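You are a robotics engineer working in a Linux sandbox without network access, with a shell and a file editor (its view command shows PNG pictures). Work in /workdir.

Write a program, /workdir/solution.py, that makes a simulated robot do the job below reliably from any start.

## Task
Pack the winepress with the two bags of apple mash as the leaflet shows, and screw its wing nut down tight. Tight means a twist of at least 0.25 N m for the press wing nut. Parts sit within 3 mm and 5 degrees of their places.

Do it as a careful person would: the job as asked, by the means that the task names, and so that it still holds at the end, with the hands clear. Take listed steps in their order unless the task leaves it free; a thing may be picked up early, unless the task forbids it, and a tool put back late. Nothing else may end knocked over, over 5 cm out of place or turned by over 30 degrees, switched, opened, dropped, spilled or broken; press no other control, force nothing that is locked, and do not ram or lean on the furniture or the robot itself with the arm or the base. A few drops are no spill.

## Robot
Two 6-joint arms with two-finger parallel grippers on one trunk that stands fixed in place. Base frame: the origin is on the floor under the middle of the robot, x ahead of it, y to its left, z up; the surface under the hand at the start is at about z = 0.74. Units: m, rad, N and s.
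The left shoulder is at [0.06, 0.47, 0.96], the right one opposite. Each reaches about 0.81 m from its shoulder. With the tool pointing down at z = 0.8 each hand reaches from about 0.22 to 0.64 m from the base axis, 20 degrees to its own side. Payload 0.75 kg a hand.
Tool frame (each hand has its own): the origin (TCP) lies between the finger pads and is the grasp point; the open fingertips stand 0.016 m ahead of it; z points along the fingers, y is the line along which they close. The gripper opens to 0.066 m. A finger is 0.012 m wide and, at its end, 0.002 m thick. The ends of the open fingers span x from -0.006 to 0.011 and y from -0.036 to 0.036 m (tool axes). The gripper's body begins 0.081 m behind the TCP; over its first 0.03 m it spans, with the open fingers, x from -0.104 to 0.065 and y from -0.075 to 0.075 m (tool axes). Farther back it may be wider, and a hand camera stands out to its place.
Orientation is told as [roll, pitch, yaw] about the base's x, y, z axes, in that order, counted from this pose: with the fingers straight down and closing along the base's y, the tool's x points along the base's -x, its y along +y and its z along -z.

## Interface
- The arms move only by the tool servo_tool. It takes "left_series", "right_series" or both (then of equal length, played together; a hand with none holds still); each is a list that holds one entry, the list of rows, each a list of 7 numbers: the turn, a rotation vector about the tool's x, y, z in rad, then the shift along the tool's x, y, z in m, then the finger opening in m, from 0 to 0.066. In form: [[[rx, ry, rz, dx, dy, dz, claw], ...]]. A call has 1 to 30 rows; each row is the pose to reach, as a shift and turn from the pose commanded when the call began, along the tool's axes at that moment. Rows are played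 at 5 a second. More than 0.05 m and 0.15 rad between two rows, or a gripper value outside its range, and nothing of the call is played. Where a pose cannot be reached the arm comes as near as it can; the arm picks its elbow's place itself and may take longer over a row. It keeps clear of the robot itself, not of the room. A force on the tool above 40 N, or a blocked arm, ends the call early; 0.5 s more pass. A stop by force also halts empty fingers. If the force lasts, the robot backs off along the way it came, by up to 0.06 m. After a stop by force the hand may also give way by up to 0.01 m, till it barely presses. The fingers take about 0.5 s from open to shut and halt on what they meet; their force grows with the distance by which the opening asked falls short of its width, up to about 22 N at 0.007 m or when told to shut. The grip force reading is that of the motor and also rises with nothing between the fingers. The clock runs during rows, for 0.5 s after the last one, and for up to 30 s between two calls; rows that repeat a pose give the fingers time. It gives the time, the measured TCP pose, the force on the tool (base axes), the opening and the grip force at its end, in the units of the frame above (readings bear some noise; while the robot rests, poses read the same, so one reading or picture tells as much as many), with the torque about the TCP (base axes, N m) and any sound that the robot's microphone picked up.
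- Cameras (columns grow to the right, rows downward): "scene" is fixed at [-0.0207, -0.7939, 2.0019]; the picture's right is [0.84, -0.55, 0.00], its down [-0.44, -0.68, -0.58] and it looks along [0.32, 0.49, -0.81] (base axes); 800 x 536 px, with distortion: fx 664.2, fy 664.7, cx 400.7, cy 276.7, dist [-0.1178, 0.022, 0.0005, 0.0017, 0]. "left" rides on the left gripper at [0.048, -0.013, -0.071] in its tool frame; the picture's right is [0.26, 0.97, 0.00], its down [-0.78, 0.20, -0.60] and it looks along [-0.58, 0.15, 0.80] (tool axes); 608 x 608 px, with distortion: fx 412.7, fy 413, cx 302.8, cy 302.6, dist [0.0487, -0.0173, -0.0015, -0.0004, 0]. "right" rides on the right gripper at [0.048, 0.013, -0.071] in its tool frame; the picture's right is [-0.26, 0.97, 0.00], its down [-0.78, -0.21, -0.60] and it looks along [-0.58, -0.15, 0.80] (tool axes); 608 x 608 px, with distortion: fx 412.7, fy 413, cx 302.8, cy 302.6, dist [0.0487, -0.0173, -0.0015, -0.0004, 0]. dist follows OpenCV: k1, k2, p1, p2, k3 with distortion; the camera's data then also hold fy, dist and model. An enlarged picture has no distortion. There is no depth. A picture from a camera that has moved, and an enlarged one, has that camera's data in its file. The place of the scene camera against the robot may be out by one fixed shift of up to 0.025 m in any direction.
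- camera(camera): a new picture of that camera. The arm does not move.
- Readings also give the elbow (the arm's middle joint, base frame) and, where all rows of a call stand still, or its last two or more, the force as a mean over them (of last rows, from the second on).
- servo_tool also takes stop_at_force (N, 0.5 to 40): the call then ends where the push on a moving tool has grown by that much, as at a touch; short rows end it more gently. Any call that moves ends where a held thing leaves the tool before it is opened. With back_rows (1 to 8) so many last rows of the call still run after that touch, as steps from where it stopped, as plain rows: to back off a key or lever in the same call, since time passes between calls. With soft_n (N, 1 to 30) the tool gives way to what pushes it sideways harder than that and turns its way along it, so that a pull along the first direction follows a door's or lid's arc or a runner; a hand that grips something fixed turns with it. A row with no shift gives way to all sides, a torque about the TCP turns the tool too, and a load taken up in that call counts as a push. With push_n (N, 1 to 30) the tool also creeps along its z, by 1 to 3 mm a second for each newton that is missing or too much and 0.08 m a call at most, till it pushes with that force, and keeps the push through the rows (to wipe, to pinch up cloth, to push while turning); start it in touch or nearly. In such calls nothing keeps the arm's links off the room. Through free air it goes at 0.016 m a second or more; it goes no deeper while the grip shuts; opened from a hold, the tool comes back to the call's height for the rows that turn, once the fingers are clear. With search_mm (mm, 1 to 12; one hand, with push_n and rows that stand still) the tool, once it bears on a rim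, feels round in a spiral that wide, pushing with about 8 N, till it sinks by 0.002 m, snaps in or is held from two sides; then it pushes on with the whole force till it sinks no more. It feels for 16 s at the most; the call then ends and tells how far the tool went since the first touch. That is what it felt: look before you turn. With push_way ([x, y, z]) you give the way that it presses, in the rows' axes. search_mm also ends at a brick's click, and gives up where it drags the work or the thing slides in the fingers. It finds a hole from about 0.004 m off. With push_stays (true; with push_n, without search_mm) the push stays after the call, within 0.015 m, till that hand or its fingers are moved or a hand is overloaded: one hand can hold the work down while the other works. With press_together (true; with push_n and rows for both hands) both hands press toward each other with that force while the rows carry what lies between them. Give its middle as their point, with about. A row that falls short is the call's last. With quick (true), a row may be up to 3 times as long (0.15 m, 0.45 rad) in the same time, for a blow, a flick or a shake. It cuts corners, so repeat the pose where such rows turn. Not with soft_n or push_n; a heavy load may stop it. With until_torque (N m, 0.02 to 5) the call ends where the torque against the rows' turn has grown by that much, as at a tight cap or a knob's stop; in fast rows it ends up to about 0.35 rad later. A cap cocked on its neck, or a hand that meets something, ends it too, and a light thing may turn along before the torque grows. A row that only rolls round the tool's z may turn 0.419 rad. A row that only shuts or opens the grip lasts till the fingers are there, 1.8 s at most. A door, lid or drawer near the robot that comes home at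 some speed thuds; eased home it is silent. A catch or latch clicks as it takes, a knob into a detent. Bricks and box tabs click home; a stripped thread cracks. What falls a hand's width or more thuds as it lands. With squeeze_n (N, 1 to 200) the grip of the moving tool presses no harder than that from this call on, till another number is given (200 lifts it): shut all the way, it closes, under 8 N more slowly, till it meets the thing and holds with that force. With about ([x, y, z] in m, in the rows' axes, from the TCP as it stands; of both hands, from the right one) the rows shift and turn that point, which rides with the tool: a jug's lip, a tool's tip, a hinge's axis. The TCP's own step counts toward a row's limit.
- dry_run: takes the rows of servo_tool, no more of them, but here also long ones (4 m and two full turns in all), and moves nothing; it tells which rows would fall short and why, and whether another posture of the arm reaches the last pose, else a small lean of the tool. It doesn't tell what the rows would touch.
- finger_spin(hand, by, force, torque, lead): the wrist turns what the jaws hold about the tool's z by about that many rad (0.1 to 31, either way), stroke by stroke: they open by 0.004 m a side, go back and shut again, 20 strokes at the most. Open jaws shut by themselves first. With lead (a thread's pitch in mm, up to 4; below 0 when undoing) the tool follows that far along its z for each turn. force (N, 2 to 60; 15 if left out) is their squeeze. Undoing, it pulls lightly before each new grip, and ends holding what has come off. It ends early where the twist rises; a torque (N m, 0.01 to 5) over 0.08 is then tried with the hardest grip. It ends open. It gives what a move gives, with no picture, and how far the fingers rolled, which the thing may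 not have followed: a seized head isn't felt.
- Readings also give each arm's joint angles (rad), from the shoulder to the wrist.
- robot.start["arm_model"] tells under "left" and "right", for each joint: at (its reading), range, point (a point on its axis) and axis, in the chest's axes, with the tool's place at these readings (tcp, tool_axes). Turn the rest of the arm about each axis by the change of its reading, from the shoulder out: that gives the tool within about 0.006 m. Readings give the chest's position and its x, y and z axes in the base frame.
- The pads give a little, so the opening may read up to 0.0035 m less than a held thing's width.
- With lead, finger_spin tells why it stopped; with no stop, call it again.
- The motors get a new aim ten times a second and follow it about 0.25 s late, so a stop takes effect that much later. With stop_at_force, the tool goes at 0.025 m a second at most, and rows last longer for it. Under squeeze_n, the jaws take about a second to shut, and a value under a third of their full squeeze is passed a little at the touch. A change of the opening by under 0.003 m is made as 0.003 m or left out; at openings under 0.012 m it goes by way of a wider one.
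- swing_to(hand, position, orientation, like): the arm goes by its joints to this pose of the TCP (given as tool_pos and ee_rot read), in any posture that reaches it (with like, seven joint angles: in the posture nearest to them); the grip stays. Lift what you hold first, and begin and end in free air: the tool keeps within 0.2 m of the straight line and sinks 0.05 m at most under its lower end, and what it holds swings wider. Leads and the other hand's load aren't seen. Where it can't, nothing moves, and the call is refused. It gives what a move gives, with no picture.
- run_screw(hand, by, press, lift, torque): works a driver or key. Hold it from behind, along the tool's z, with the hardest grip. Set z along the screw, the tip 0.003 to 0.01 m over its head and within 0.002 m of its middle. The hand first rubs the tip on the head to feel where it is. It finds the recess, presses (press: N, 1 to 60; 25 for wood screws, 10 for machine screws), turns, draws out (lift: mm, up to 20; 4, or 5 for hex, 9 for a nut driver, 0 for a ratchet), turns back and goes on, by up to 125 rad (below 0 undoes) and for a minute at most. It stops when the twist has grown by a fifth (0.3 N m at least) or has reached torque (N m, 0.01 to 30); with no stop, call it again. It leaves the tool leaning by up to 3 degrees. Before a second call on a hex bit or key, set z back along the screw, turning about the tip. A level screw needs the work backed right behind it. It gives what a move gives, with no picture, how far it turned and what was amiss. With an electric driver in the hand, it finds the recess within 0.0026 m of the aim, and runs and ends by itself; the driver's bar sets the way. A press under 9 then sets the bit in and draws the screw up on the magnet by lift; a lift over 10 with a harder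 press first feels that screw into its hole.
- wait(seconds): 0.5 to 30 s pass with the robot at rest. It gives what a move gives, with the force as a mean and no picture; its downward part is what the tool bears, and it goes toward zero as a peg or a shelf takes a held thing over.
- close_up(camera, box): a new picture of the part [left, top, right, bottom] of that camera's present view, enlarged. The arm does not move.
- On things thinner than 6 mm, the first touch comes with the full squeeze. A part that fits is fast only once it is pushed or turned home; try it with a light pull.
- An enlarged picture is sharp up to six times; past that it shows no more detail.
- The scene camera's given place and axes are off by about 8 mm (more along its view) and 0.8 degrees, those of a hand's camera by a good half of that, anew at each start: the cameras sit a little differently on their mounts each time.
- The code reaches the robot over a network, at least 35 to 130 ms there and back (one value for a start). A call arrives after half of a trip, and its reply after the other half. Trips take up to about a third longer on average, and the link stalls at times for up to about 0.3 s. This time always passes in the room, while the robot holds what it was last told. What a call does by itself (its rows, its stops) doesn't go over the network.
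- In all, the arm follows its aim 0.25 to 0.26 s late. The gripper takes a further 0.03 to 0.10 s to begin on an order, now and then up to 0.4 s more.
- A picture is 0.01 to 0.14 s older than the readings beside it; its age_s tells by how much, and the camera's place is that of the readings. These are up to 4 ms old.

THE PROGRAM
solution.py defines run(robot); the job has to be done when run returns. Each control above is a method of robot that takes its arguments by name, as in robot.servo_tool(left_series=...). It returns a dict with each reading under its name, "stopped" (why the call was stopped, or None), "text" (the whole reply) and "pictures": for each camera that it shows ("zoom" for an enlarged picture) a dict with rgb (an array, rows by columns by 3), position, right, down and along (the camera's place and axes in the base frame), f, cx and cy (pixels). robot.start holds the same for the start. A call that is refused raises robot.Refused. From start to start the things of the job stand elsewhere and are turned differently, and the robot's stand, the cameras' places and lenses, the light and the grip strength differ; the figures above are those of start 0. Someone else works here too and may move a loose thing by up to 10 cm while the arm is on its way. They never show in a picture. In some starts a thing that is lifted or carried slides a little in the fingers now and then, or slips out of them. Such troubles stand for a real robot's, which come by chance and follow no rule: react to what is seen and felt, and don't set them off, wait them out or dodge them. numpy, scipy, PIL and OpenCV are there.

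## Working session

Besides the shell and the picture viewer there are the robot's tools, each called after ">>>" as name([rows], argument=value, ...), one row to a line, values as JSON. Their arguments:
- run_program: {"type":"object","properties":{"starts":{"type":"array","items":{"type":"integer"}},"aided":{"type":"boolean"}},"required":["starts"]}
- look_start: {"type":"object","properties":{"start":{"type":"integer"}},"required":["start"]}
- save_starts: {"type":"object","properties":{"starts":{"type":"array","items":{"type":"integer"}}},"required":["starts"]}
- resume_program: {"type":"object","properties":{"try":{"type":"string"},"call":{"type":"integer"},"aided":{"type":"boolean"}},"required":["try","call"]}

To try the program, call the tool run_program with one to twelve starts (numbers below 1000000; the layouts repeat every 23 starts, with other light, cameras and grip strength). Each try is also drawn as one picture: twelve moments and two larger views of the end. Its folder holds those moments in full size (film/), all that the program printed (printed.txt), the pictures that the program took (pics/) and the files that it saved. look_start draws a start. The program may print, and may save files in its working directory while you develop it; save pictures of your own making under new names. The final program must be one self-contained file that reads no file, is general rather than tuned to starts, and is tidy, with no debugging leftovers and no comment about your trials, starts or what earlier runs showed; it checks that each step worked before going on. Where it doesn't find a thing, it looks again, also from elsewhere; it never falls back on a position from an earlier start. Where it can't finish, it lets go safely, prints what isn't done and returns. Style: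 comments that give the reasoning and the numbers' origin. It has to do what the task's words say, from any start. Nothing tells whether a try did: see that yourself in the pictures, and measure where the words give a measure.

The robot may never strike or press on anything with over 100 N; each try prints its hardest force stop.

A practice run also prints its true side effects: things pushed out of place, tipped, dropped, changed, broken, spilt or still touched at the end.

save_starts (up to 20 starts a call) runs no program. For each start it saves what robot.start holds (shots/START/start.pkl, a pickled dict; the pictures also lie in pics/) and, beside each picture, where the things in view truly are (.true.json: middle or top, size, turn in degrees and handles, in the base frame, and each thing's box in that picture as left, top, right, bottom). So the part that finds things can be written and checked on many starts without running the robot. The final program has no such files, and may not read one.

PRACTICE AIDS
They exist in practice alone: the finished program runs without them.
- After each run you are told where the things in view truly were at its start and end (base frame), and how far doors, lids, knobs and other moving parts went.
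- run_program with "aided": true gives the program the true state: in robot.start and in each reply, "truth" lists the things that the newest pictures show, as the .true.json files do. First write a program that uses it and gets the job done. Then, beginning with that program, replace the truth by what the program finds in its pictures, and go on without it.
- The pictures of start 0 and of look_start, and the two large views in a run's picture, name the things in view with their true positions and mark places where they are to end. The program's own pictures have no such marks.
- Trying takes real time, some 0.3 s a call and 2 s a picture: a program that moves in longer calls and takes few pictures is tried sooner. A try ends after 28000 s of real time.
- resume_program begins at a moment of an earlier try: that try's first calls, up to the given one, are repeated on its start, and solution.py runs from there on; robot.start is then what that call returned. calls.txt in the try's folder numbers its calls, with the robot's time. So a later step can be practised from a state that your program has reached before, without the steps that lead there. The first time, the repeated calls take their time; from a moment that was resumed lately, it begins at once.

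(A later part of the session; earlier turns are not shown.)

```bash
cd /workdir && cat src/60_room.py src/65_plan.py
```

```text
# ---------------------------------------------------------------- keeping clear

WIDE = 16 * MM                      # berth on the way from one spot to another
SNUG = 1.2 * MM                     # least gap beside a finger that pictures guide


def to_segment(points, a, b):
    along = b - a
    share = ((points - a) * along).sum(-1, keepdims=True) / (along * along).sum(-1, keepdims=True)
    return norm(points - a - np.clip(share, 0, 1) * along)


def carry(tools, points):
    return (points @ np.swapaxes(tools[:, :3, :3], 1, 2) + tools[:, None, :3, 3]).astype(np.float32)


def gaps_to(points, bodies, far):
    """For points [pose, point, xyz]: each pose's least distance from the bodies, up to `far`."""
    every = points.reshape(-1, 3)
    gap, low = np.full(len(every), far), np.flatnonzero(every[:, 2] < TABLE + 0.27 + far)
    for body in bodies:
        local = (every[low] - body.pose[:3, 3].astype(np.float32)) @ body.pose[:3, :3].astype(np.float32)
        near = np.flatnonzero((abs(local - body.shape.middle) < body.shape.half + far).all(1))
        for part in (near[k:k + 8000] for k in range(0, len(near), 8000)):
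            gap[low[part]] = np.minimum(gap[low[part]], body.shape.distance(local[part]))
    return gap.reshape(points.shape[:2]).min(1)


class Room:
    """Everything that one arm must not touch: bodies, the table, the walls and the robot itself."""

    def __init__(self, arm, other, bodies, area):
        self.arm, self.other, self.bodies, self.area = arm, other, bodies, area

    def gaps(self, points, bodies, far):
        x, y, z = np.moveaxis(points, -1, 0)
        # Walls stand behind and to the left of the table; the robot's plinth is 0.09 higher than it.
        room = np.minimum.reduce([z - TABLE, self.area[1] - x, np.maximum(self.area[3] + 0.02 - y, 0.2 - x),
                                  np.maximum(z - TABLE - 0.09, x - 0.2)])
        return np.minimum(room.min(1), gaps_to(points, bodies, far))

    def clearance(self, q, opening, grip=None, shape=None, between_fingers=(), fine=True, far=WIDE + 2 * MM):
        """The least gap for each posture. The hand's body and the arm, which pictures don't guide,
        count as fatter than they are. `shape` rides in the hand at the pose `grip`."""
        arm, spacing = self.arm, (4 if fine else 9) * MM
        elbow, wrist, tools = forward(q + arm.errors[:6])
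        elbow, wrist, tools = apply(arm.base, elbow), apply(arm.base, wrist), arm.base @ tools
        points = [part[side].cloud(step_size) + (0, side * opening / 2, 0) for side in (1, -1)
                  for part, step_size in ((FINGER_TIPS, spacing), (FINGERS, 2 * spacing))]
        if shape is not None:
            points.append(apply(grip, shape.cloud(9 * MM)))
        limbs = np.stack([*np.linspace(elbow, wrist, 9), wrist + 0.04 * tools[:, :3, 2]], 1)
        everything = self.bodies + list(between_fingers)
        fingers = carry(tools, np.vstack(points))
        gap = [self.gaps(fingers, self.bodies, far), np.where(gaps_to(fingers, between_fingers, MM) > 0, far, -far),
               self.gaps(carry(tools, arm.palm.cloud(14 * MM)), everything, far + 6 * MM) - 6 * MM,
               self.gaps(limbs.astype(np.float32), everything, far + 0.042) - 0.042]
        hand = carry(tools, np.vstack([arm.palm.cloud(30 * MM), *(p[::6] for p in points)]))
        shoulder = arm.base[:3, 3]
        for a, b, radius in ((shoulder - 0.2 * UP, shoulder, 0.09), (shoulder, elbow[:, None], 0.05)):
            gap.append(to_segment(hand, a, b).min(1) - radius)
        # The housing behind the hand swings close to the forearm; that gap is known well.
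        housing = carry(tools, arm.palm.pieces[2])
        gap.append(np.where(to_segment(housing, elbow[:, None], wrist[:, None]).min(1) > 0.036, far, -far))
        for a, b, radius in self.other.capsules() if self.other else ():
            gap += [to_segment(hand, a, b).min(1) - radius, to_segment(limbs, a, b).min(1) - radius - 0.04]
        return np.min(gap, 0)

    def ways_out(self, q, count, chance):
        """Postures near one: the hand raised, drawn aside and, if need be, tipped a little."""
        tool = self.arm.tool(q)
        shifts = chance.normal(0, 0.4, (count, 3)) + 0.7 * UP - 0.3 * tool[:3, 2]
        shifts *= chance.uniform(0.02, 0.28, (count, 1))
        swings = Rotation.from_rotvec(chance.normal(0, 1.2, (count, 3)) * norm(shifts)[:, None] * chance.random((count, 1)))
        others = self.arm.joints(pose(tool[:3, 3] + shifts, swings.as_matrix() @ tool[:3, :3]))
        return np.vstack([q, others[reachable(others) & (abs(others - q).max(1) < 1.3)]])

    def route(self, goal, berth=WIDE):
        """Up to three straight legs in joint space from the arm's present goal to another."""
        arm, ends, chance = self.arm, np.array([self.arm.goal, goal]), np.random.default_rng(0)
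        load = (arm.grip, arm.load.shape) if arm.load else (None, None)
        opening, end_tools = arm.width if arm.load else arm.opening, arm.tool(ends)
        end_gaps = self.clearance(ends, opening, *load, fine=False, far=berth)
        end_gaps = np.minimum(end_gaps - MM, 0.6 * end_gaps)

        def clear(q):
            # Near either end the gap need only grow from what it is there. Elsewhere the
            # fingers stay above the tallest loose part, wherever that may have been put.
            tools = arm.tool(q)
            away = norm(tools[:, None, :3, 3] - end_tools[:, :3, 3]) + 0.06 * norm(norm(tools[:, None, :3, :3] - end_tools[:, :3, :3]))
            good = tools[:, 2, 3] > np.minimum((end_tools[:, 2, 3] - 0.004 + 0.3 * away).min(1), TABLE + 0.12)
            need = np.minimum((end_gaps + 0.12 * away).min(1), berth)
            for part in np.array_split(np.flatnonzero(good), good.sum() // 64 + 1) if good.any() else ():
                good[part] = self.clearance(q[part], opening, *load, fine=False, far=berth + 2 * MM) >= need[part]
            return good

        def sifted(a, b, levels):
            left = np.arange(len(a))
            for share in (k / 2 ** level for level in range(1, levels + 1) for k in range(1, 2 ** level, 2)):
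                left = left[clear(a[left] + share * (b[left] - a[left]))] if len(left) else left
            return left

        def length(a, b):
            return norm((a - b) * (0.5, 0.5, 0.35, 0.15, 0.2, 0.08))

        for count in (12, 40, 100, 300):
            vias = [self.ways_out(q, count, chance) for q in ends]
            vias = [v[clear(v)] for v in vias]
            vias = [v[sifted(np.tile(q, (len(v), 1)), v, 3)][:40] for q, v in zip(ends, vias)]
            a, b = np.repeat(vias[0], len(vias[1]), 0), np.tile(vias[1], (len(vias[0]), 1))
            left = sifted(a, b, 3)
            for k in left[np.argsort(length(ends[0], a[left]) + length(a[left], b[left]) + length(b[left], goal))][:30]:
                stops = [ends[0], a[k], b[k], goal]
                if clear(between(stops, 0.025)).all():
                    return [q for before, q in zip(stops, stops[1:]) if abs(q - before).max() > 0]
            berth *= 1 if count < 100 else 0.6
        raise Trouble(f"no clear way for the {arm.name} arm")


# ---------------------------------------------------------------- choosing grasps

LOOK = 70 * MM                      # the hand looks at a part from this far back along its fingers
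LIFT = 18 * MM
ROOMY, NARROW = 14 * MM, 5 * MM     # how much wider than a part the fingers open, with and without room


def backed(tools, by):
    return tools @ flat(z=-by)


def strain(arm, tools, reserve=0.0):
    """What it costs the arm to take up all of these poses [pose, grasp]: nothing well inside its
    range, more with a nearly straight elbow or wrist, where friction tells most, and inf beyond."""
    q = arm.joints(np.array(tools))
    cost = (np.maximum(1.1 - q[..., 2], 0) / 0.4) ** 2 + (np.maximum(0.6 - q[..., 4], 0) / 0.35) ** 2
    cost += (np.maximum(0.8 - q[..., 2], 0) / 0.12) ** 2
    cost += (np.maximum(abs(q[..., 5]) - 2.6, 0) / 0.3) ** 2 + (np.maximum(q[..., 4] - 1.8, 0) / 0.3) ** 2
    steady = abs(np.diff(q, axis=0)).max(-1).max(0) < 1.5
    return np.where(reachable(q, reserve).all(0) & steady, cost.max(0), np.inf)


def tightness(gap):
    return np.inf if gap < 0 else 4 * max(1 - gap / (5 * MM), 0) ** 2 + 6 * (gap < SNUG)


def lift_of(kind):
    return LIFT + (24 * MM if kind is PINS else 0)      # a pin's prongs have to leave their holes


def pick_strain(arm, kind, tools):
    return strain(arm, [backed(tools, LOOK), tools, shifted(tools, lift_of(kind) * UP)])


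def place_strain(arm, place, turned_by, grasps, reserve=0.0):
    tools = [place.target(turned_by, out, up) @ grasps for out, up in (*place.kind.way, (0, 0))]
    twists = (15 * DEG, 30 * DEG, 45 * DEG) if place.kind is NUTS else ()       # to start its thread
    tools += [place.target(turned_by - twist) @ grasps for twist in twists]
    return strain(arm, tools + [backed(tools[-1], LOOK)], reserve)


def reach_gap(room, kind, at, grasp, opening):
    """The least gap as open fingers go to or come from a part at this pose."""
    q = room.arm.joints(np.array([backed(at @ grasp, by) for by in (0, 0.012, 0.03, 0.05, LOOK)]))
    return room.clearance(q, min(opening, WIDE_OPEN), between_fingers=[Body(kind.shape, at)], far=6 * MM).min()


def place_gap(room, place, turned_by, grasp, width):
    kind = place.kind
    tools = np.array([place.target(turned_by, out, up) @ grasp for out, up in (*kind.way, (0, 0))])
    gap = room.clearance(between(room.arm.joints(tools), 0.04), width, far=6 * MM).min()
    return gap if gap < -2 * MM else min(gap, reach_gap(room, kind, place.target(turned_by), grasp, width + NARROW))


def cheapest(offers, surcharge, tries=150):
    """The (cost, offer) with the least sum of its known cost and a surcharge that is slow to work out."""
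    best = np.inf, None
    for cost, *offer in sorted(offers, key=lambda o: o[0])[:tries]:
        if cost >= best[0]:
            break
        best = min(best, (cost + surcharge(*offer), offer), key=lambda b: b[0])
    return best


class Planner:
    """Weighs the ways of bringing one of some things to one of some places."""

    def __init__(self, bench, things, places):
        self.bench, self.things, self.places, self.kind = bench, things, places, places[0].kind
        self.place_cost, self.pick_cost = lru_cache(None)(self.place_cost), lru_cache(None)(self.pick_cost)
        # For each arm and grasp that can serve a place: (cost, arm, grasp's number, place, turn).
        self.endings = []
        for arm in bench.arms:
            for place in places:
                for turned_by in place.turns:
                    costs = self.kind.costs + place_strain(arm, place, turned_by, self.kind.grasps)
                    self.endings += [(costs[k], arm, k, place, turned_by) for k in np.flatnonzero((costs < np.inf) & (self.kind.costs < 4))]

    def place_cost(self, arm, k, place, turned_by):
        room = self.bench.room(arm, [t for t in self.things if t.place is place or t is arm.load])
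        return tightness(place_gap(room, place, turned_by, self.kind.grasps[k], self.kind.widths[k]))

    def pick_cost(self, arm, k, thing):
        room, kind = self.bench.room(arm, [thing]), self.kind
        return tightness(reach_gap(room, kind, thing.pose, kind.grasps[k], kind.widths[k] + NARROW + 2 * MM))

    def pick(self):
        """(arm, grasp's number, thing): for one move if that is cheap, else for the first of two,
        between which the part is set down nearer to the press or better turned."""
        kind = self.kind
        strains = {(arm, thing): pick_strain(arm, kind, thing.pose @ kind.grasps)
                   for arm in self.bench.arms for thing in self.things}
        taken = {thing.place for thing in self.things}
        offers = [(cost + 0.5 * strains[arm, thing][k], arm, k, thing, place, turned_by)
                  for cost, arm, k, place, turned_by in self.endings for thing in self.things
                  if thing.place is place or place not in taken]

        def surcharge(arm, k, thing, place, turned_by):
            cost = self.place_cost(arm, k, place, turned_by)
            return cost if cost == np.inf else cost + self.pick_cost(arm, k, thing)

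        cost, offer = cheapest(offers, surcharge, tries=400)
        if offer and (cost < 12 or offer[2].times_set_down):
            return offer[:3]
        offers = [(kind.costs[k] + 0.5 * costs[k], arm, k, thing)
                  for (arm, thing), costs in strains.items() for k in np.flatnonzero(costs < np.inf)]
        cost, offer = cheapest(offers, self.pick_cost, tries=400)
        if offer is None:
            raise Trouble(f"no grasp reaches a {kind.name}")
        return offer

    def place(self, arm):
        """(place, turn) for the part as it now lies in the hand, or None."""
        grasp, room = inv(arm.grip), self.bench.room(arm, [arm.load])
        taken = {thing.place for thing in self.things if thing is not arm.load}
        offers = [(place_strain(arm, place, turned_by, grasp[None], 0.6)[0], place, turned_by)
                  for place in self.places if place not in taken for turned_by in place.turns]
        return cheapest(offers, lambda place, turned_by: tightness(place_gap(room, place, turned_by, grasp, arm.width) + 2 * MM))[1]

    def stopover(self, arm):
        """A free spot on the table where the held part can be set down and taken up again for its
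        place. Failing that, the one most easily reached, from where it can be moved on once more."""
        kind, area, room, grasp = self.kind, self.bench.area, self.bench.room(arm, [arm.load]), inv(arm.grip)
        x, y, yaw = (v.ravel() for v in np.meshgrid(np.arange(area[0] + 0.04, 0.66, 0.02), np.arange(-0.45, 0.45, 0.02),
                                                    np.arange(24) * 15 * DEG))
        poses = pose(np.c_[x, y, np.full(x.size, TABLE)], about(2, yaw)) @ pose(-kind.shape.middle * (1, 1, 0))
        down = pick_strain(arm, kind, poses @ grasp)
        down += 2 * norm(poses[:, :2, 3] - arm.load.pose[:2, 3]) + 3 * norm(poses[:, :2, 3] - self.bench.press.pose[:2, 3])
        poses, down = poses[down < np.inf], down[down < np.inf]
        outline = kind.shape.cloud(9 * MM)
        outline = outline[np.unique(np.round(outline / (14 * MM, 14 * MM, 45 * MM)), axis=0, return_index=True)[1]]
        for points in (outline[::12], outline):
            spread = carry(poses, points)
            free = (spread[..., 0].min(1) > area[0] + 0.02) & (gaps_to(spread, room.bodies, 0.012) > 0.01)
            poses, down = poses[free], down[free]

        @lru_cache(None)
        def set_down(n):
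            return tightness(reach_gap(room, kind, poses[n], grasp, arm.width + ROOMY))

        def surcharge(n, taker, k):
            if set_down(n) == np.inf:
                return np.inf
            opening = kind.widths[k] + ROOMY
            return set_down(n) + tightness(reach_gap(self.bench.room(taker, [arm.load]), kind, poses[n], kind.grasps[k], opening))

        onward, served = [], 0
        for cost, taker, k, place, turned_by in sorted(self.endings, key=lambda ending: ending[0]):
            costs = cost + down + pick_strain(taker, kind, poses @ kind.grasps[k])
            if served < 20 and (costs < np.inf).any() and self.place_cost(taker, k, place, turned_by) < np.inf:
                costs += self.place_cost(taker, k, place, turned_by)
                onward += [(costs[n], n, taker, k) for n in np.argsort(costs)[:60:2] if costs[n] < np.inf]
                served += 1
        easiest = np.argsort(kind.costs)[:1]
        nearer = [(cost + down[n], n, arm, k) for k in easiest
                  for n, cost in enumerate(pick_strain(arm, kind, poses @ kind.grasps[k]))]
        offer = cheapest(onward, surcharge, tries=400)[1] or cheapest(nearer, surcharge)[1]
        if offer is None:
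            raise Trouble(f"no free spot for the {kind.name}")
        return poses[offer[0]]
```

```bash
cd /workdir && cat src/70_bench.py src/75_crank.py
```

```text
# ---------------------------------------------------------------- knowing where everything is

def spread_of(across, up, tilt, yaw):
    return np.array([across * MM, across * MM, up * MM, tilt * DEG, tilt * DEG, yaw * DEG])


class Bench:
    """The work top as the program knows it. The press, where the scene camera first sees it, fixes
    the frame; each arm is then calibrated against the press."""

    def __init__(self, robot):
        self.robot, self.arms = robot, [Arm(robot, name) for name in ("left", "right")]
        self.scene = Node(stated_pose(robot.start["pictures"]["scene"]))
        self.fixtures, self.things, self.chance = [], [], np.random.default_rng(0)

    def other(self, arm):
        return self.arms[arm is self.arms[0]]

    def bodies(self, without=()):
        return self.fixtures + [thing for thing in self.things if thing not in without]

    def room(self, arm, without=(), alone=True):
        return Room(arm, None if alone else self.other(arm), self.bodies([*without, arm.load]), self.area)

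    # -- moving about

    def travel(self, arm, goal, berth=WIDE):
        arm.fix = np.eye(4)
        for q in self.room(arm, alone=False).route(goal, berth):
            arm.follow([q], 0.5 if arm.load else 0.8)

    def park(self, arm):
        if abs(arm.goal - arm.parked).max() > 0.1:
            self.travel(arm, arm.parked)

    def viewpoints(self, arm, spot, distances, berth):
        """Clear postures in which the hand's camera sees a spot, above the fingers in its picture."""
        count, chance = 1500, self.chance
        away = unit(chance.normal(0, 0.6, (count, 3)) + UP + unit(arm.base[:3, 3] - spot) * 0.6)
        right = unit(np.cross(away, chance.normal(size=(count, 3))))
        cameras = pose(spot + away * chance.uniform(*distances, (count, 1)),
                       np.stack([right, np.cross(right, away), -away], -1) @ about(0, -14 * DEG))
        tools = cameras @ inv(arm.mount)
        q = arm.joints(tools)[(strain(arm, [tools, tools]) < 0.5) & (tools[:, 2, 2] < -0.4)][:120]
        return q[self.room(arm, alone=False).clearance(q, arm.opening, fine=False, far=berth + MM) > berth] if len(q) else q

    # -- pictures

    def overview(self, sharp=False):
        """The scene camera's view; a sharp one is pieced together from four enlarged quarters."""
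        whole = self.robot.camera(camera="scene")["pictures"]["scene"]
        height, width = whole["rgb"].shape[:2]
        boxes = [[int(v) for v in (x * width, y * height, (x + 0.51) * width, (y + 0.51) * height)]
                 for x in (0, 0.49) for y in (0, 0.49)] if sharp else []
        view = stitched(whole, [self.robot.close_up(camera="scene", box=box)["pictures"]["zoom"] for box in boxes], self.scene)
        view.blockers = [body for arm in self.arms for body in arm.bodies()]
        view.gain = view.focal * MM / (self.scene.pose[2, 3] - TABLE) * 0.8
        return view

    def look(self, arm, spot):
        """The hand camera's view, from where the arm's model puts it."""
        view = View(self.robot.camera(camera=arm.name)["pictures"][arm.name], Node(arm.tool() @ arm.mount))
        view.riders, view.blockers = arm.fingers(inv(arm.mount)), self.other(arm).bodies()
        view.gain = view.focal * MM / max(norm(spot - view.camera.pose[:3, 3]), 0.09)
        return view

    def locate(self, thing, views, across=6):
        """Fit a part and its loose neighbours to the hand's views. The arm's own error is taken up
        by the parts, so that they are right as seen from this hand."""
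        near = [t for t in self.things if t is thing or not t.place and norm(t.middle - thing.middle) < 0.16]
        for t in near:
            t.expect(t.pose, spread_of(across, 2, 0.5, across))
        every = fit(views, self.bodies(), (2 * across, across, 2))
        for t in near:
            count, share = support(every, t)
            t.expect(t.pose if count > 25 and share > 0.55 else t.guess)
        count, share = support(every, thing)
        if count < 25 or share < 0.55:
            raise Trouble(f"the {thing.kind.name} is not where it was")

    def view_of_press(self, arm, doubtful=None):
        """The hand's view, its camera corrected against the press and the parts in it."""
        arm.fix = np.eye(4)
        view = self.look(arm, arm.tool()[:3, 3])
        view.camera.expect(view.camera.pose, spread_of(1.2, 1.2, 0.25, 0.25))
        sure = [t for t in self.things if t.place and t is not doubtful]
        unsure = [Body(t.shape, arm.tool() @ arm.grip if t is arm.load else t.pose) for t in self.things if t not in sure]
        fit([view], self.fixtures + sure + unsure, (5, 2))
        arm.fix = view.camera.pose @ inv(view.camera.guess)
        view.camera.expect(view.camera.pose)
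        return view

    def see_load(self, arm, view):
        """Find how the held part lies in the hand. The pads fix it across the closing line, but it
        may slide along them and pivot. One picture tells its distance poorly, so it is expected
        where it was gripped, until it has plainly moved from there."""
        tool, load = arm.tool(), arm.load
        hiders = [Body(body.shape, body.pose) for body in self.bodies([load])]

        def tried(start, slack, reaches):
            body = Body(load.shape, tool @ arm.gripped, rough=load.rough)
            body.expect(body.pose, np.array([slack * MM, 0.5 * MM, slack * MM, DEG, 1.5 * slack * DEG, 2 * DEG]), tool @ pose(PAD))
            body.pose = tool @ start
            count, share = support(fit([view], [body] + hiders, reaches), body)
            return share * min(count / 20, 1), inv(tool) @ body.pose

        share, grip = tried(arm.grip, 1.5, (4, 1.5))
        if share < arm.grip_seen - 0.1 or offset(load.shape, grip, arm.gripped) > 3 * MM:
            pivots = [pose(PAD) @ pose(rot=about(1, angle * DEG)) @ pose(-PAD) @ arm.grip for angle in (0, 10, -10)]
            other = max((tried(start, 5, (10, 5, 1.5)) for start in pivots), key=lambda result: result[0])
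            if other[0] > max(share - 0.03, 0.5):
                share, grip = other
                arm.gripped = grip
        if share > 0.5:
            arm.grip, arm.grip_seen = grip, share
        load.expect(tool @ arm.grip)
        return share > 0.5

    def inspect(self, thing, views):
        """Fit a part that has been put in: once level on its seat, which gives the sharper answer,
        and once free. It rests on its seat unless the free fit matches clearly better."""
        seated = flat(*thing.middle[:2], thing.place.frame[2, 3], yaw_of(thing.pose)) @ pose(-thing.shape.middle * (1, 1, 0))
        results = []
        for at, spread, bonus in ((seated, spread_of(3, 0.1, 0.1, 3), 0.1), (thing.pose, spread_of(3, 3, 3, 3), 0)):
            thing.expect(at, spread)
            results.append((support(fit(views, self.bodies(), (7, 3, 1.5)), thing)[1] + bonus, bonus > 0, thing.pose))
        share, level, at = max(results, key=lambda result: result[0])
        thing.expect(at)
        thing.resting = level
        if share < 0.6:
            raise Trouble(f"the {thing.kind.name} is not seen in its place")

    def undisturbed(self):
        """Whether the scene camera shows no bare table where a loose part should lie."""
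        view = self.overview()
        green = colour_chances(view.rgb)[..., GREEN]
        for thing in (t for t in self.things if not t.place and t.kind is not PINS):
            pixels = view.project(apply(thing.pose, thing.shape.cloud(9 * MM)))
            pixels = pixels[view.inside(pixels)]
            pixels = pixels[trace([thing] + view.hiders, self.scene.pose[:3, 3], view.rays(pixels))[1] == 0].round().astype(int)
            if len(pixels) > 10 and green[pixels[:, 1], pixels[:, 0]].mean() > 0.55:
                return False
        return True

    # -- at the start

    def set_up(self):
        for arm in self.arms:
            arm.anchor()
            arm.follow([arm.parked])
        view = self.overview(sharp=True)
        self.area = table_area(view)
        self.find_fixtures(view)
        self.survey(view)
        for arm in self.arms:
            self.see_fingers(arm)
            self.calibrate(arm)
            self.park(arm)

    def find_fixtures(self, view):
        evidence = Evidence(view, [], self.area)
        found = evidence.matches(PRESS, tries=3)
        if not found or found[0][0] < 0.3:
            raise Trouble("the press is not in sight")
        # Its three feet fit in three ways; the spout and the rib tell which is right.
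        options = [Body(PRESS, found[0][1] @ flat(yaw=yaw), spread_of(8, 0.01, 0.01, 8), 0.3 * MM) for yaw in (0, 120 * DEG, -120 * DEG)]
        self.press = max(options, key=lambda body: np.prod(support(fit([view], [body], (12, 6, 4)), body)))
        self.press.expect(self.press.pose)
        evidence.account_for([self.press])
        self.fixtures = [self.press] + [Body(LEAFLET, at) for _, at in evidence.matches(LEAFLET, tries=3)[:1]]

    def missing(self, kind):
        return kind.count - sum(thing.kind is kind for thing in self.things)

    def search(self, view):
        """Add the missing parts that this view shows. The surest go first, and what they account
        for is no longer mistaken for a piece of their neighbours in the second round."""
        for least in (0.45, 0.3):
            evidence, found = Evidence(view, self.bodies(), self.area), []
            hiders = [Body(body.shape, body.pose) for body in self.bodies()]
            for kind in filter(self.missing, KINDS):
                shape = FULL_HOLDER if kind is HOLDERS else kind.shape
                for score, at in evidence.matches(shape, kind.period)[:kind.count + 3]:
                    body = Body(shape, at, spread_of(5, 0.01, 0.01, 6), kind.rough)
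                    count, share = support(fit([view], [body] + hiders, (8, 4)), body)
                    found += [(score * share, kind, body.pose)] if share > 0.7 and count > 12 else []
            for merit, kind, at in sorted(found, key=lambda match: -match[0] * match[1].shape.radius ** 0.5):
                points = apply(at, kind.shape.cloud(9 * MM))[:, None].astype(np.float32)
                if merit > least and self.missing(kind) and (gaps_to(points, self.bodies(), MM) < 0).mean() < 0.1:
                    self.things.append(Thing(kind, at))

    def survey(self, view):
        self.things = [thing for thing in self.things if thing.place]
        self.search(view)
        holders = [thing for thing in self.things if thing.kind is HOLDERS]
        pins = [Thing(PINS, holder.pose @ hole) for holder in holders for hole in HOLES]
        pins.sort(key=lambda pin: -support(fit([view], self.bodies() + [pin], (3,)), pin)[1])
        self.things += pins[:self.missing(PINS)]

    def scout(self, kind):
        """Look for a missing part with the hands' cameras, all round the press."""
        for radius in (0.16, 0.33):
            for angle in np.arange(8) * 45 * DEG:
                spot = apply(self.press.pose, about(2, angle) @ (radius, 0, 0))
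                arm = self.arms[int(spot[1] < 0)]
                options = self.viewpoints(arm, spot, (0.28, 0.4), 0.06) if spot[0] > self.area[0] else []
                if len(options):
                    self.park(self.other(arm))
                    self.travel(arm, options[arm.tool(options)[:, 2, 2].argmin()])
                    self.search(self.look(arm, spot))
                if not self.missing(kind):
                    return

    def see_fingers(self, arm):
        """Where the camera sits on the hand, from how it sees the fingertips at two openings."""
        for opening in (0.024, WIDE_OPEN):
            arm.set_fingers(opening)
            view = self.look(arm, arm.tool()[:3, 3])
            tool = arm.tool()
            tips = arm.fingers(tool, FINGER_TIPS, rough=0.3 * MM)
            view.riders, view.blockers = [], arm.fingers(tool, FINGER_ROOTS)
            results = []
            for depth in (0, 8 * MM, -8 * MM):
                view.camera.expect(tool @ arm.mount @ flat(z=depth), spread_of(7, 7, 0.7, 0.7))
                _, share = support(fit([view], tips, (14, 8, 4, 1.5)), *tips)
                results.append((share, inv(tool) @ view.camera.pose, view.camera.information))
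            share, mount, information = max(results, key=lambda result: result[0])
            if share > 0.7:
                arm.sightings.append((None, mount, information))
                arm.calibrate()

    def calibrate(self, arm):
        """Look at the press from postures that differ as much as may be. Until the first looks
        have told otherwise, the hand may be 6 degrees and several centimetres from its readings."""
        postures = []
        for _ in range(14):
            rough = len(postures) < 2
            berth = (0.09, 0.06, 0.04)[min(len(postures), 2)]
            spot = apply(self.press.pose, (0, 0, 0.07))
            options = self.viewpoints(arm, spot, (0.3, 0.45) if rough else (0.22, 0.4), berth)
            novelty = norm((options[:, None] - np.array(postures or [arm.goal])) * (2, 2, 2, 1, 1, 0.3)).min(1)
            self.travel(arm, options[novelty.argmax() if postures else novelty.argsort()[self.chance.integers(5)]], berth)
            view = self.look(arm, spot)
            view.camera.expect(view.camera.pose, spread_of(*((30, 30, 6, 6) if rough else (10, 10, 2, 2))))
            align(view, self.bodies(), (14 if rough else 5) * DEG, (10 if rough else 3) * DEG)
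            view.blockers += [Body(thing.shape, thing.pose) for thing in self.things]
            count, share = support(fit([view], self.fixtures, (25, 12, 5, 2)), self.press)
            if count > 100 and share > 0.55:
                arm.sightings.append((arm.q, view.camera.pose, view.camera.information))
                arm.calibrate()
                postures.append(arm.q)
                if len(postures) == 7:
                    return
        raise Trouble(f"the {arm.name} hand's camera does not make out the press")


# ---------------------------------------------------------------- screwing the nut down

WING = 25.3 * MM                    # height of the wings' axis above the nut's underside
LEVER = 42 * MM                     # where the finger pushes a wing: just inside its knob
PITCH = 1.8 * MM                    # of the spindle's thread
SEAT = TABLE + 206 * MM             # top of the upper blocks
TIGHT = 0.40                        # N m: well over the 0.25 asked, and short of dragging the blocks round


class Crank:
    """Turns the nut by pushing a wing round with the shut fingertips. The press is too far off for
    a hand to stand upright over it, but this way the hand may lean, and never has to let go."""

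    def __init__(self, bench, nut):
        self.bench, self.nut, self.height = bench, nut, nut.pose[2, 3]
        self.axis, offers = bench.press.pose[:3, 3] * (1, 1, 0), []
        for arm in bench.arms:
            heading = np.arctan2(*(self.axis - arm.base[:3, 3])[1::-1])
            for lean in np.arange(0, 57, 4):
                for roll in np.arange(0, 360, 45):
                    self.rot = about(2, heading) @ about(1, -lean * DEG) @ DOWN @ about(2, roll * DEG)
                    tools = self.tools(np.arange(25) * 15 * DEG)
                    cost = strain(arm, tools[:, None])[0] + (lean / 30) ** 2 + abs(arm.joints(tools)[0, 5]) / 10
                    if cost < np.inf and carry(tools, arm.palm.corners)[..., 2].min() > self.height + 50 * MM:
                        offers.append((cost, arm, self.rot))
        if not offers:
            raise Trouble("no hand reaches all round the wing nut")
        _, self.arm, self.rot = min(offers, key=lambda offer: offer[0])
        self.idle = []              # (angle, twist read) while the nut runs freely: the arm's own friction

    def tools(self, angles):
        """The tool's poses that touch a wing at these angles from behind, 12 mm from the tip.
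        There the wing's axis and the fingers' are 12 mm apart."""
        out = about(2, np.asarray(angles))[..., 0]
        touch = self.axis + LEVER * out + (self.height + WING) * UP - 12 * MM * unit(np.cross(self.rot[:, 2], out))
        return pose(touch - self.rot @ (PAD[0], 0, 2 * MM), self.rot)

    def see_nut(self):
        """Find the nut's height and turn from two sides."""
        bench, arm, nut, views = self.bench, self.arm, self.nut, []
        bench.park(bench.other(arm))
        arm.opening = 0
        for angle in (0, np.pi):
            bench.travel(arm, arm.joints(backed(self.tools(angle), 70 * MM)))
            views.append(bench.view_of_press(arm, nut))
        results = []
        for yaw in np.arange(9) * 20 * DEG:
            nut.expect(flat(*self.axis[:2], self.height, yaw), spread_of(0.5, 3, 0.5, 10))
            results.append((np.prod(support(fit(views, [nut], (10, 4, 1.5)), nut)), nut.pose))
        nut.expect(max(results, key=lambda result: result[0])[1])
        self.height = nut.pose[2, 3]
        if support(fit(views, [nut], (1.5,)), nut)[1] < 0.55:
            raise Trouble("the wing nut is not seen on the spindle")

    def push(self, by, force=0.0, **options):
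        """Go on clockwise from where the wing is, with `force` on top. Returns how far it went, and the twist read."""
        arm, before = self.arm, self.angle
        path = arm.joints(self.tools(np.linspace(before, before - by, int(by / (8 * DEG)) + 2)[1:]))
        arm.follow(path + jacobian(path[-1]).T @ about(2, before - by) @ (0, -force, 0) / STIFFNESS, 0.2, free=False, **options)
        angles = before + np.arange(-by / DEG - 20, 20, 0.25) * DEG
        self.angle = angles[norm((self.tools(angles) - arm.tool())[:, :3, 3]).argmin()]
        self.height = max(self.height - PITCH * (before - self.angle) / (2 * np.pi), SEAT)
        self.nut.expect(flat(*self.axis[:2], self.height, self.angle))
        return before - self.angle, LEVER * arm.force @ about(2, self.angle)[:, 1]

    def tighten(self):
        """Go on in steps so short that the arm can't strip the thread. Where the nut holds back,
        push harder by degrees till the twist, less the arm's friction, is enough."""
        force, start = 0.0, self.angle
        while start - self.angle < 6 * np.pi:
            went, twist = self.push(6 * DEG, force)
            nearby = [idle for angle, idle in self.idle if abs(wrap(angle - self.angle)) < 25 * DEG]
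            twist -= np.clip(np.median(nearby or [0.2]), 0.1, 0.3)
            if twist > TIGHT and went < 6 * DEG:
                return twist
            force = force + 1.5 if went < 3.5 * DEG else max(force - 1.5 * (went > 6 * DEG), 0)
            if force > 30:
                raise Trouble("the finger is stuck at the wing nut")
        raise Trouble("the wing nut does not come tight")

    def screw_down(self):
        bench, arm = self.bench, self.arm
        self.see_nut()
        self.angle = yaw_of(self.nut.pose) + 55 * DEG           # comes down well behind a wing
        arm.slide_to(backed(self.tools(self.angle), 50 * MM))
        bench.view_of_press(arm)
        arm.slide_to(self.tools(self.angle), 0.2)
        # Till the last turn the steps are long, with a stop in case the pile is higher than it should be.
        while self.height > SEAT + 1.2 * PITCH:
            _, twist = self.push(50 * DEG, stop_at_force=15)
            self.idle.append((self.angle, twist))
        twist = self.tighten()
        arm.slide_to(self.tools(self.angle + 25 * DEG), 0.15, free=False)
        arm.slide_to(backed(arm.tool(arm.goal), 50 * MM))
        self.see_nut()
        if self.height > SEAT + 3 * MM:
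            raise Trouble("the wing nut is held up above the blocks")
        return twist
```

```bash
cd /workdir && cat src/80_job.py dev/hook.py
```

```text
# ---------------------------------------------------------------- the job

def squared_up(lay, grasp):
    """How a part that lay so between the open fingers lies once they have shut on the site of this
    grasp: centred between the pads and turned flat against them."""
    site, across = apply(lay @ grasp, PAD), lay[:3, :3] @ unit(grasp[:3, 1] * (1, 1, 0))
    return pose(site * (1, 0, 1), turn(np.cross(across, (0, 1, 0)))) @ pose(-site) @ lay


class Packer:
    """Brings the parts to their places, one at a time."""

    def __init__(self, bench):
        self.bench, self.steps, self.twist = bench, leaflet_steps(bench.press.pose), None
        self.planner = self.errand = None

    # -- one part

    def take(self, arm, thing, k):
        bench, kind = self.bench, thing.kind
        grasp, width = kind.grasps[k], kind.widths[k]

        def look():
            return bench.view_of_press(arm, thing) if thing.place else bench.look(arm, thing.middle)

        roomy = reach_gap(bench.room(arm, [thing]), kind, thing.pose, grasp, width + ROOMY) > 4 * MM
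        arm.opening = min(width + (ROOMY if roomy else NARROW + 2 * MM), WIDE_OPEN)
        bench.travel(arm, arm.joints(backed(thing.pose @ grasp, LOOK)))
        views = []
        for ahead, across in ((32 * MM, 7), (0, 3)):
            views.append(look())
            bench.locate(thing, views, across)
            arm.slide_to(backed(thing.pose @ grasp, ahead), within=1.2 * MM)
        bench.locate(thing, views + [look()], 2)
        if norm(step_of(inv(thing.pose @ grasp) @ arm.tool())[:3]) > 1.5 * MM:
            arm.slide_to(thing.pose @ grasp, within=1.2 * MM)
        arm.set_fingers(0)
        if not -8 * MM < arm.width - width < 3 * MM:
            raise Trouble(f"the fingers closed to {arm.width / MM:.0f} mm on the {kind.name}")
        arm.load, self.errand, thing.place = thing, thing.place, None
        arm.grip = arm.gripped = squared_up(inv(arm.tool()) @ thing.pose, grasp)
        arm.grip_seen = 0.85
        arm.slide_to(shifted(arm.tool(arm.goal), lift_of(kind) * UP), 0.2)
        if not bench.see_load(arm, bench.look(arm, thing.middle)):
            raise Trouble(f"the {kind.name} does not lie in the hand as it should")

    def guide(self, arm, target, within, looks):
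        """Bring the held part to a pose, correcting by what the hand's camera sees there."""
        for _ in range(looks):
            arm.slide_to(target @ inv(arm.grip), 0.2, within=max(0.7 * within, 0.7 * MM))
            self.bench.see_load(arm, self.bench.view_of_press(arm))
            if offset(arm.load.shape, arm.load.pose, target) < within:
                return

    def press_home(self, arm, target):
        """Lower the held part onto its seat. Where it is held up, circle with a light push till it sinks."""
        for radius in (0, 2 * MM, 3 * MM, 4 * MM):
            high = arm.load.pose[2, 3] - target[2, 3]
            if radius:
                angles = np.linspace(0, 4 * np.pi, 17)[1:]
                circle = np.c_[np.cos(angles), np.sin(angles), np.zeros(16)] * radius * np.sin(angles / 4)[:, None]
                tools = np.array([shifted(target @ inv(arm.grip), shift + max(high - 4 * MM, -MM) * UP) for shift in circle])
                arm.follow(arm.joints(tools), 0.04, free=False)
                high = (arm.tool() @ arm.grip)[2, 3] - target[2, 3]
            for _ in range(8):
                arm.slide_to(shifted(target, max(high - 5 * MM, -MM) * UP) @ inv(arm.grip), 0.15, free=False)
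                before, high = high, (arm.tool() @ arm.grip)[2, 3] - target[2, 3]
                if before < 4 * MM or before - high < 2 * MM:
                    break
            self.bench.see_load(arm, self.bench.view_of_press(arm))
            if arm.load.pose[2, 3] - target[2, 3] < 4.5 * MM:
                return
        raise Trouble(f"the {arm.load.kind.name} does not go home")

    def let_go(self, arm, spare):
        thing, arm.load = arm.load, None
        thing.expect(arm.tool() @ arm.grip)
        arm.set_fingers(arm.width + 2 * MM + spare)
        return thing

    def put(self, arm, place, turned_by):
        bench, kind, way = self.bench, place.kind, place.kind.way
        if self.errand is place:                # it was only lifted off its seat, to be set straight
            way = [(0, lift_of(kind)), way[-1]]
        else:
            bench.travel(arm, arm.joints(place.target(turned_by, *way[0]) @ inv(arm.grip)))
        self.errand = place
        bench.see_load(arm, bench.view_of_press(arm))
        for out, up in way[:-1]:
            self.guide(arm, place.target(turned_by, out, up), 2 * MM, 2)
        self.guide(arm, place.target(turned_by, *way[-1]), MM, 3)
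        self.press_home(arm, place.target(turned_by))
        if kind is NUTS:                        # start it on its thread
            for twist in np.arange(1, 7) * 15 * DEG:
                tool = place.target(turned_by - twist, 0, -3 * MM) @ inv(arm.grip)
                if arm.line(tool) is None or arm.line(backed(tool, LOOK), tool) is None:
                    break
                arm.slide_to(tool, free=False)
        thing = self.let_go(arm, NARROW)
        thing.place, thing.resting, views = place, False, []
        thing.times_put += 1
        for back in (30 * MM, 40 * MM):
            arm.slide_to(backed(arm.tool(arm.goal), back), 0.25)
            views.append(bench.view_of_press(arm, thing))
        bench.inspect(thing, views)

    def set_down(self, arm, at):
        bench, self.errand = self.bench, None
        bench.travel(arm, arm.joints(shifted(at, LIFT * UP) @ inv(arm.grip)))
        bench.see_load(arm, bench.look(arm, at[:3, 3]))
        arm.slide_to(shifted(at, 3 * MM * UP) @ inv(arm.grip), 0.2, within=2 * MM)
        arm.slide_to(shifted(at, -2 * MM * UP) @ inv(arm.grip), 0.15, free=False)
        thing = self.let_go(arm, ROOMY - 2 * MM)
        thing.expect(at)
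        thing.times_set_down += 1
        arm.slide_to(backed(arm.tool(arm.goal), LOOK))
        bench.locate(thing, [bench.look(arm, thing.middle)], 4)

    def bring_one(self, places):
        bench, kind = self.bench, places[0].kind
        if not bench.undisturbed() or bench.missing(kind):
            self.look_round()
        if bench.missing(kind):
            bench.scout(kind)
        things = [t for t in bench.things if t.kind is kind and t.place in (None, *places)]
        if not things:
            raise Trouble(f"no {kind.name} is in sight")
        self.planner = Planner(bench, things, places)
        arm, k, thing = self.planner.pick()
        bench.park(bench.other(arm))
        self.take(arm, thing, k)
        offer = self.planner.place(arm)
        if offer:
            self.put(arm, *offer)
        else:
            self.set_down(arm, self.planner.stopover(arm))

    # -- after a mishap

    def free_hand(self, arm):
        """Put down what the hand still holds, and draw it back."""
        bench = self.bench
        if not arm.anchored:
            arm.anchor()
        if arm.load:
            arm.set_fingers(0)
            if arm.width < 4 * MM:
                bench.things.remove(arm.load)
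                arm.load = None
        if arm.load:
            raised = arm.line(shifted(arm.tool(), lift_of(arm.load.kind) * UP))
            if raised is not None:
                arm.follow(raised[1:], 0.2)
            bench.see_load(arm, bench.look(arm, arm.tool()[:3, 3]))
            self.set_down(arm, self.planner.stopover(arm))
        elif arm.tool()[2, 3] < TABLE + 0.27:
            if arm.width > 4 * MM:
                arm.set_fingers(max(arm.opening, arm.width + NARROW))
            back = arm.line(backed(arm.tool(), 50 * MM))
            if back is not None:
                arm.follow(back[1:], 0.3)

    def look_round(self):
        for arm in self.bench.arms:
            self.bench.park(arm)
        self.bench.survey(self.bench.overview(sharp=True))

    def recover(self):
        for arm in self.bench.arms:
            if abs(arm.goal - arm.parked).max() > 0.1:
                self.free_hand(arm)
        self.look_round()

    def persist(self, action, done, tries):
        """Repeat an action till it is done, putting things in order after each mishap."""
        shaken = False
        for _ in range(tries):
            if not shaken and done():
                return
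            try:
                self.recover() if shaken else action()
                shaken = False
            except Trouble as trouble:
                print(f"Trying again: {trouble}.")
                shaken = True
        if shaken or not done():
            raise Trouble("it did not work out after many tries")

    # -- the whole job

    def open_places(self, places):
        """Those that lack their part. One that sits off by more than the pictures' own error
        leaves of the tolerance is set straight; the more often it has been, the more is let pass."""
        return [p for p in places if not any(t.place is p and t.resting and p.miss(t.pose) < 0.6 + 0.1 * t.times_put
                                             for t in self.bench.things)]

    def screw_down(self):
        self.twist = Crank(self.bench, next(t for t in self.bench.things if t.kind is NUTS)).screw_down()

    def pack(self):
        for places in self.steps:
            self.persist(lambda: self.bring_one(self.open_places(places)), lambda: not self.open_places(places), 16)
        self.persist(self.screw_down, lambda: self.twist, 8)

    def stand_back(self):
        for arm in self.bench.arms:
            try:
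                if arm.load or not arm.anchored or not self.twist and abs(arm.goal - arm.parked).max() > 0.1:
                    self.free_hand(arm)
                self.bench.park(arm)
            except Trouble as trouble:
                print(f"Could not draw back: {trouble}.")

    def report(self):
        for places in self.steps[:-1]:
            for place in places:
                if not any(t.place is place and t.resting and place.miss(t.pose) < 1 for t in self.bench.things):
                    print(f"Not done: a {place.kind.name} is not in its place.")
        print(f"The wing nut is tight, at about {self.twist:.2f} N m." if self.twist else "Not done: the wing nut is not tight.")


def run(robot):
    bench, packer = Bench(robot), None
    try:
        bench.set_up()
        packer = Packer(bench)
        packer.pack()
    except Trouble as trouble:
        print(f"Stopping: {trouble}.")
    if packer:
        packer.stand_back()
        packer.report()
    else:
        print("Not done: nothing has been packed.")


# ==== development hooks ====
import pickle, time, json, os, traceback
np.set_printoptions(precision=2, suppress=True, linewidth=200)
exec(open('/workdir/dev/util.py').read())
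_PP = pickle.load(open('/workdir/dev/presses.pkl', 'rb'))
_START = int(os.getcwd().split('start')[-1].split('_')[0]) if 'start' in os.getcwd() else -1
class _D: n = 0; truth = []; bench = None; t = 0; calls = 0; t0 = time.time()
_log = open('log.txt', 'w')
def note(*a): print('[%d %.0f]' % (_D.calls, _D.t), *a, file=_log, flush=True)
class _Robot:
    def __init__(s, r): s.r = r; s.start = r.start; s.Refused = r.Refused
    def __getattr__(s, name):
        def call(**k):
            _D.calls += 1
            try: rep = getattr(s.r, name)(**k)
            except s.Refused as e: note('REFUSED', name, str(e)[:300]); raise
            if 'truth' in rep and name in ('camera', 'close_up'): _D.truth = rep['truth']
            _D.t = rep.get('t', _D.t); _D.last = rep
            for line in rep.get('text', '').split('\n'):
                if any(w in line.lower() for w in ('sound', 'heard', 'thud', 'crack', 'click')): note('SOUND', line[:200])
            if rep.get('stopped'): note('STOPPED', name, rep['stopped'])
            return rep
        return call
def _to_world():
    p = _D.bench.press.pose
    return p @ inv(flat(*(_PP[_START % 23] if _START % 23 in _PP else np.round(p[:2, 3] / .05) * .05), TABLE))
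def _err(thing, at=None):
    at = thing.pose if at is None else at
    c = [_to_world() @ true_pose(t)[1] for t in _D.truth if t['name'] in KIND and KIND[t['name']] is thing.shape]
    if not c: return '?'
    T = min(c, key=lambda T: norm(apply(T, thing.shape.middle) - apply(at, thing.shape.middle)))
    d = (apply(at, thing.shape.middle) - apply(T, thing.shape.middle)) @ T[:3, :3] / MM
    return '(%.1f %.1f %.1f | %.1f t%.1f)' % (*d, wrap(yaw_of(inv(T) @ at), thing.kind.period) / DEG, np.arccos(min(at[2, 2], 1)) / DEG)
_fit = fit
def fit(views, bodies, reaches=(12, 5)):
    every = _fit(views, bodies, reaches); _D.n += 1
    cv2.imwrite('f%04d.jpg' % _D.n, draw(every[-1]), [cv2.IMWRITE_JPEG_QUALITY, 85]); _D.every = every
    return every
def after(cls, name):
    def deco(f):
        orig = getattr(cls, name)
        def wrapped(*a, **k):
            r = orig(*a, **k); f(r, *a, **k); return r
        setattr(cls, name, wrapped)
    return deco
_binit = Bench.__init__
def _init(s, robot): _D.bench = s; _binit(s, robot if isinstance(robot, _Robot) else _Robot(robot))
Bench.__init__ = _init
@after(Bench, 'survey')
def _(r, b, *a, **k):
    note('survey f%d press' % _D.n, b.press.pose[:2, 3], '%.1f' % (yaw_of(b.press.pose) / DEG), 'area', b.area, 'cpu %.0f' % time.process_time())
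    for t in b.things: note('   ', t.kind.name, t.middle, _err(t))
@after(Arm, 'calibrate')
def _(r, a):
    m = np.concatenate([l.match for l in _D.every])
    note('calib f%d' % _D.n, a.name, '%d %.2f' % (len(m), (m > .5).mean()), 'res', r.round(1), 'j', (a.errors[:6] / DEG).round(1), 'b', (a.errors[6:9] / MM).round(0), (a.errors[9:12] / DEG).round(1), 'm', (a.errors[12:15] / MM).round(1), (a.errors[15:] / DEG).round(1))
_tinit = Trouble.__init__
def _t(s, *a): note('TROUBLE f%d' % _D.n, *a); _tinit(s, *a)
Trouble.__init__ = _t
def _sup(*b): return '%d %.2f' % support(_D.every, *b)
def _dev(at, target, shape):
    d = inv(target) @ at
    return '<%.1f %.1f %.1f | %.1f %.1f %.1f>' % (*((apply(d, shape.middle) - shape.middle) / MM), *(turn_of(d[:3, :3]) / DEG))
def _true_dev(thing, target):
    c = [_to_world() @ true_pose(t)[1] for t in _D.truth if t['name'] in KIND and KIND[t['name']] is thing.shape]
    if not c: return '?'
    T = min(c, key=lambda T: norm(apply(T, thing.shape.middle) - apply(target, thing.shape.middle)))
    if thing.kind.period < 4 and abs(wrap(yaw_of(inv(target) @ T))) > 1.6: T = T @ flat(yaw=np.pi)
    tt = min([t for t in _D.truth if t['name'] in KIND and KIND[t['name']] is thing.shape], key=lambda t: norm(apply(_to_world(), t['centre']) - apply(T, thing.shape.middle)))
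    return _dev(T, target, thing.shape).replace('| 0.0 0.0', '|').replace('| -0.0 0.0', '|').replace('| 0.0 -0.0', '|').replace('| -0.0 -0.0', '|') + ('tilt%s' % tt['tilt'] if tt.get('tilt') else '')
_locate = Bench.locate
def _l(b, thing, views, *a):
    try: _locate(b, thing, views, *a)
    finally: note('  locate f%d' % _D.n, thing.kind.name, _sup(thing), 'err', _err(thing))
Bench.locate = _l
@after(Bench, 'view_of_press')
def _(r, b, arm, *a):
    m = _D.every[0].match; t = arm.tool()[:3, 3]
    _D.fixnote = 'f%d %d %.2f fix %s %.2f' % (_D.n, len(m), (m > .5).mean() if len(m) else 0, ((t - apply(inv(arm.fix), t)) / MM).round(1), norm(turn_of(arm.fix[:3, :3])) / DEG)
@after(Bench, 'see_load')
def _(r, b, arm, view):
    note('  load f%d' % _D.n, '%s %.2f' % (r, arm.grip_seen), 'slid', _dev(arm.grip, _D.lay, arm.load.shape), 'err', _err(arm.load), getattr(_D, 'fixnote', ''), 'w %.1f' % (arm.width / MM), 'F', arm.force); _D.fixnote = ''
_squared = squared_up
def squared_up(*a): _D.lay = _squared(*a); return _D.lay
@after(Packer, 'guide')
def _(r, p, arm, target, *a): note(' guided', _dev(arm.load.pose, target, arm.load.shape), 'true', _true_dev(arm.load, target))
_inspect = Bench.inspect
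def _i(b, t, views):
    try: _inspect(b, t, views)
    finally:
        T = t.place.target(t.place.nearest_turn(t.pose))
        note('PUT f%d' % _D.n, t.kind.name, t.resting, _sup(t), _dev(t.pose, T, t.shape), 'TRUE', _true_dev(t, T), 'real %.0f' % (time.time() - _D.t0))
Bench.inspect = _i
def _nut(): return [(t['foot_top_z'][0], t['yaw'], t.get('tilt')) for t in _D.truth if 'nut' in t['name']]
@after(Crank, 'see_nut')
def _(r, c): note('NUT f%d' % _D.n, c.arm.name, 'lean %.0f' % (np.arccos(-c.rot[2, 2]) / DEG), _sup(c.nut), 'z %.1f yaw %.0f' % ((c.height - TABLE) / MM, yaw_of(c.nut.pose) / DEG), _nut())
@after(Crank, 'push')
def _(r, c, by, force=0, **k): note('  crank %.0f F %.1f: angle %.0f went %.1f twist %.2f' % (by / DEG, force, c.angle / DEG, r[0] / DEG, r[1]), c.arm.force)
@after(Bench, 'undisturbed')
def _(r, b):
    if not r: note('TROUBLE disturbed')
@after(Planner, 'pick')
def _(r, p):
    g = p.kind.grasps[r[1]]
    note('PICK', p.kind.name, r[0].name, r[2].middle, 'site', (apply(g, PAD) / MM).round(), 'lean %.0f' % (np.arccos(-g[2, 2]) / DEG), 'ROLL' if abs(g[2, 1]) > .01 else '')

# ---- checkpoints
import io
def _globals():
    g = {}
    for k, v in list(globals().items()):
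        if isinstance(v, (Shape, Kind)): g[k] = v
        if isinstance(v, type) and k[0] != '_': g[k] = v
    return g
def checkpoint(obj):
    names = {id(v): k for k, v in _globals().items()}
    class P(pickle.Pickler):
        def persistent_id(s, o): return 'robot' if isinstance(o, _Robot) else 'Planner' if isinstance(o, Planner) else names.get(id(o))
    with open('state_%d.pkl' % _D.calls, 'wb') as f: P(f).dump(obj)
    note('checkpoint', _D.calls)
def restore(path, robot):
    r = _Robot(robot); g = _globals()
    class U(pickle.Unpickler):
        def persistent_load(s, k): return r if k == 'robot' else g[k]
    _D.calls = int(path.split('_')[-1][:-4])
    o = U(open(path, 'rb')).load(); _D.bench = getattr(o, 'bench', o)
    return o
_D.views = []
@after(Bench, 'look')
def _(view, b, arm, spot):
    _D.views.append(dict(call=_D.calls, arm=arm.name, q=arm.q.copy(), tool=inv(arm.fix) @ arm.tool(), mount=arm.mount, width=arm.width, view=view.camera, load=arm.load and arm.load.kind.name, grip=arm.grip, truth=_D.truth, other=b.other(arm).q.copy(),
                         press=b.press.pose, things=[(t.kind.name, t.pose, bool(t.place), t is arm.load) for t in b.things]))
def dump_views():
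    for v in _D.views: v['view'] = getattr(v['view'], 'pose', v['view'])
    pickle.dump((_D.views, [(a.errors, a.given_mount, a.sightings) for a in _D.bench.arms]), open('views.pkl', 'wb'))
@after(Packer, 'bring_one')
def _(r, p, *a): checkpoint(p)
@after(Packer, 'recover')
def _(r, p, *a): checkpoint(p)
@after(Packer, '__init__')
def _(r, p, *a): _D.packer = p; checkpoint(p)
_run = run
def run(robot):
    try:
        if robot.start.get('t', 0) > 1:
            P = _D.packer = restore(open('/workdir/dev/resume.txt').read().strip(), robot)
            try: P.pack()
            except Trouble as e: print('Stopping', e)
            P.stand_back(); P.report()
        else: _run(robot)
        b = _D.bench; b.overview(); seen = list(_D.truth)
        for v in reversed(_D.views):
            seen += [t for t in v['truth'] if not any(t['name'] == u['name'] and norm(np.subtract(t['centre'], u['centre'])) < .012 for u in seen)]
        _D.truth = seen
        if seen: note('FINAL', ' '.join(t.kind.name[:3] + _true_dev(t, t.place.target(t.place.nearest_turn(t.pose))).replace('.0', '') for t in b.things if t.place))
    except Exception: note(traceback.format_exc())
    dump_views(); note('done real %.0f cpu %.0f' % (time.time() - _D.t0, time.process_time()))
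```

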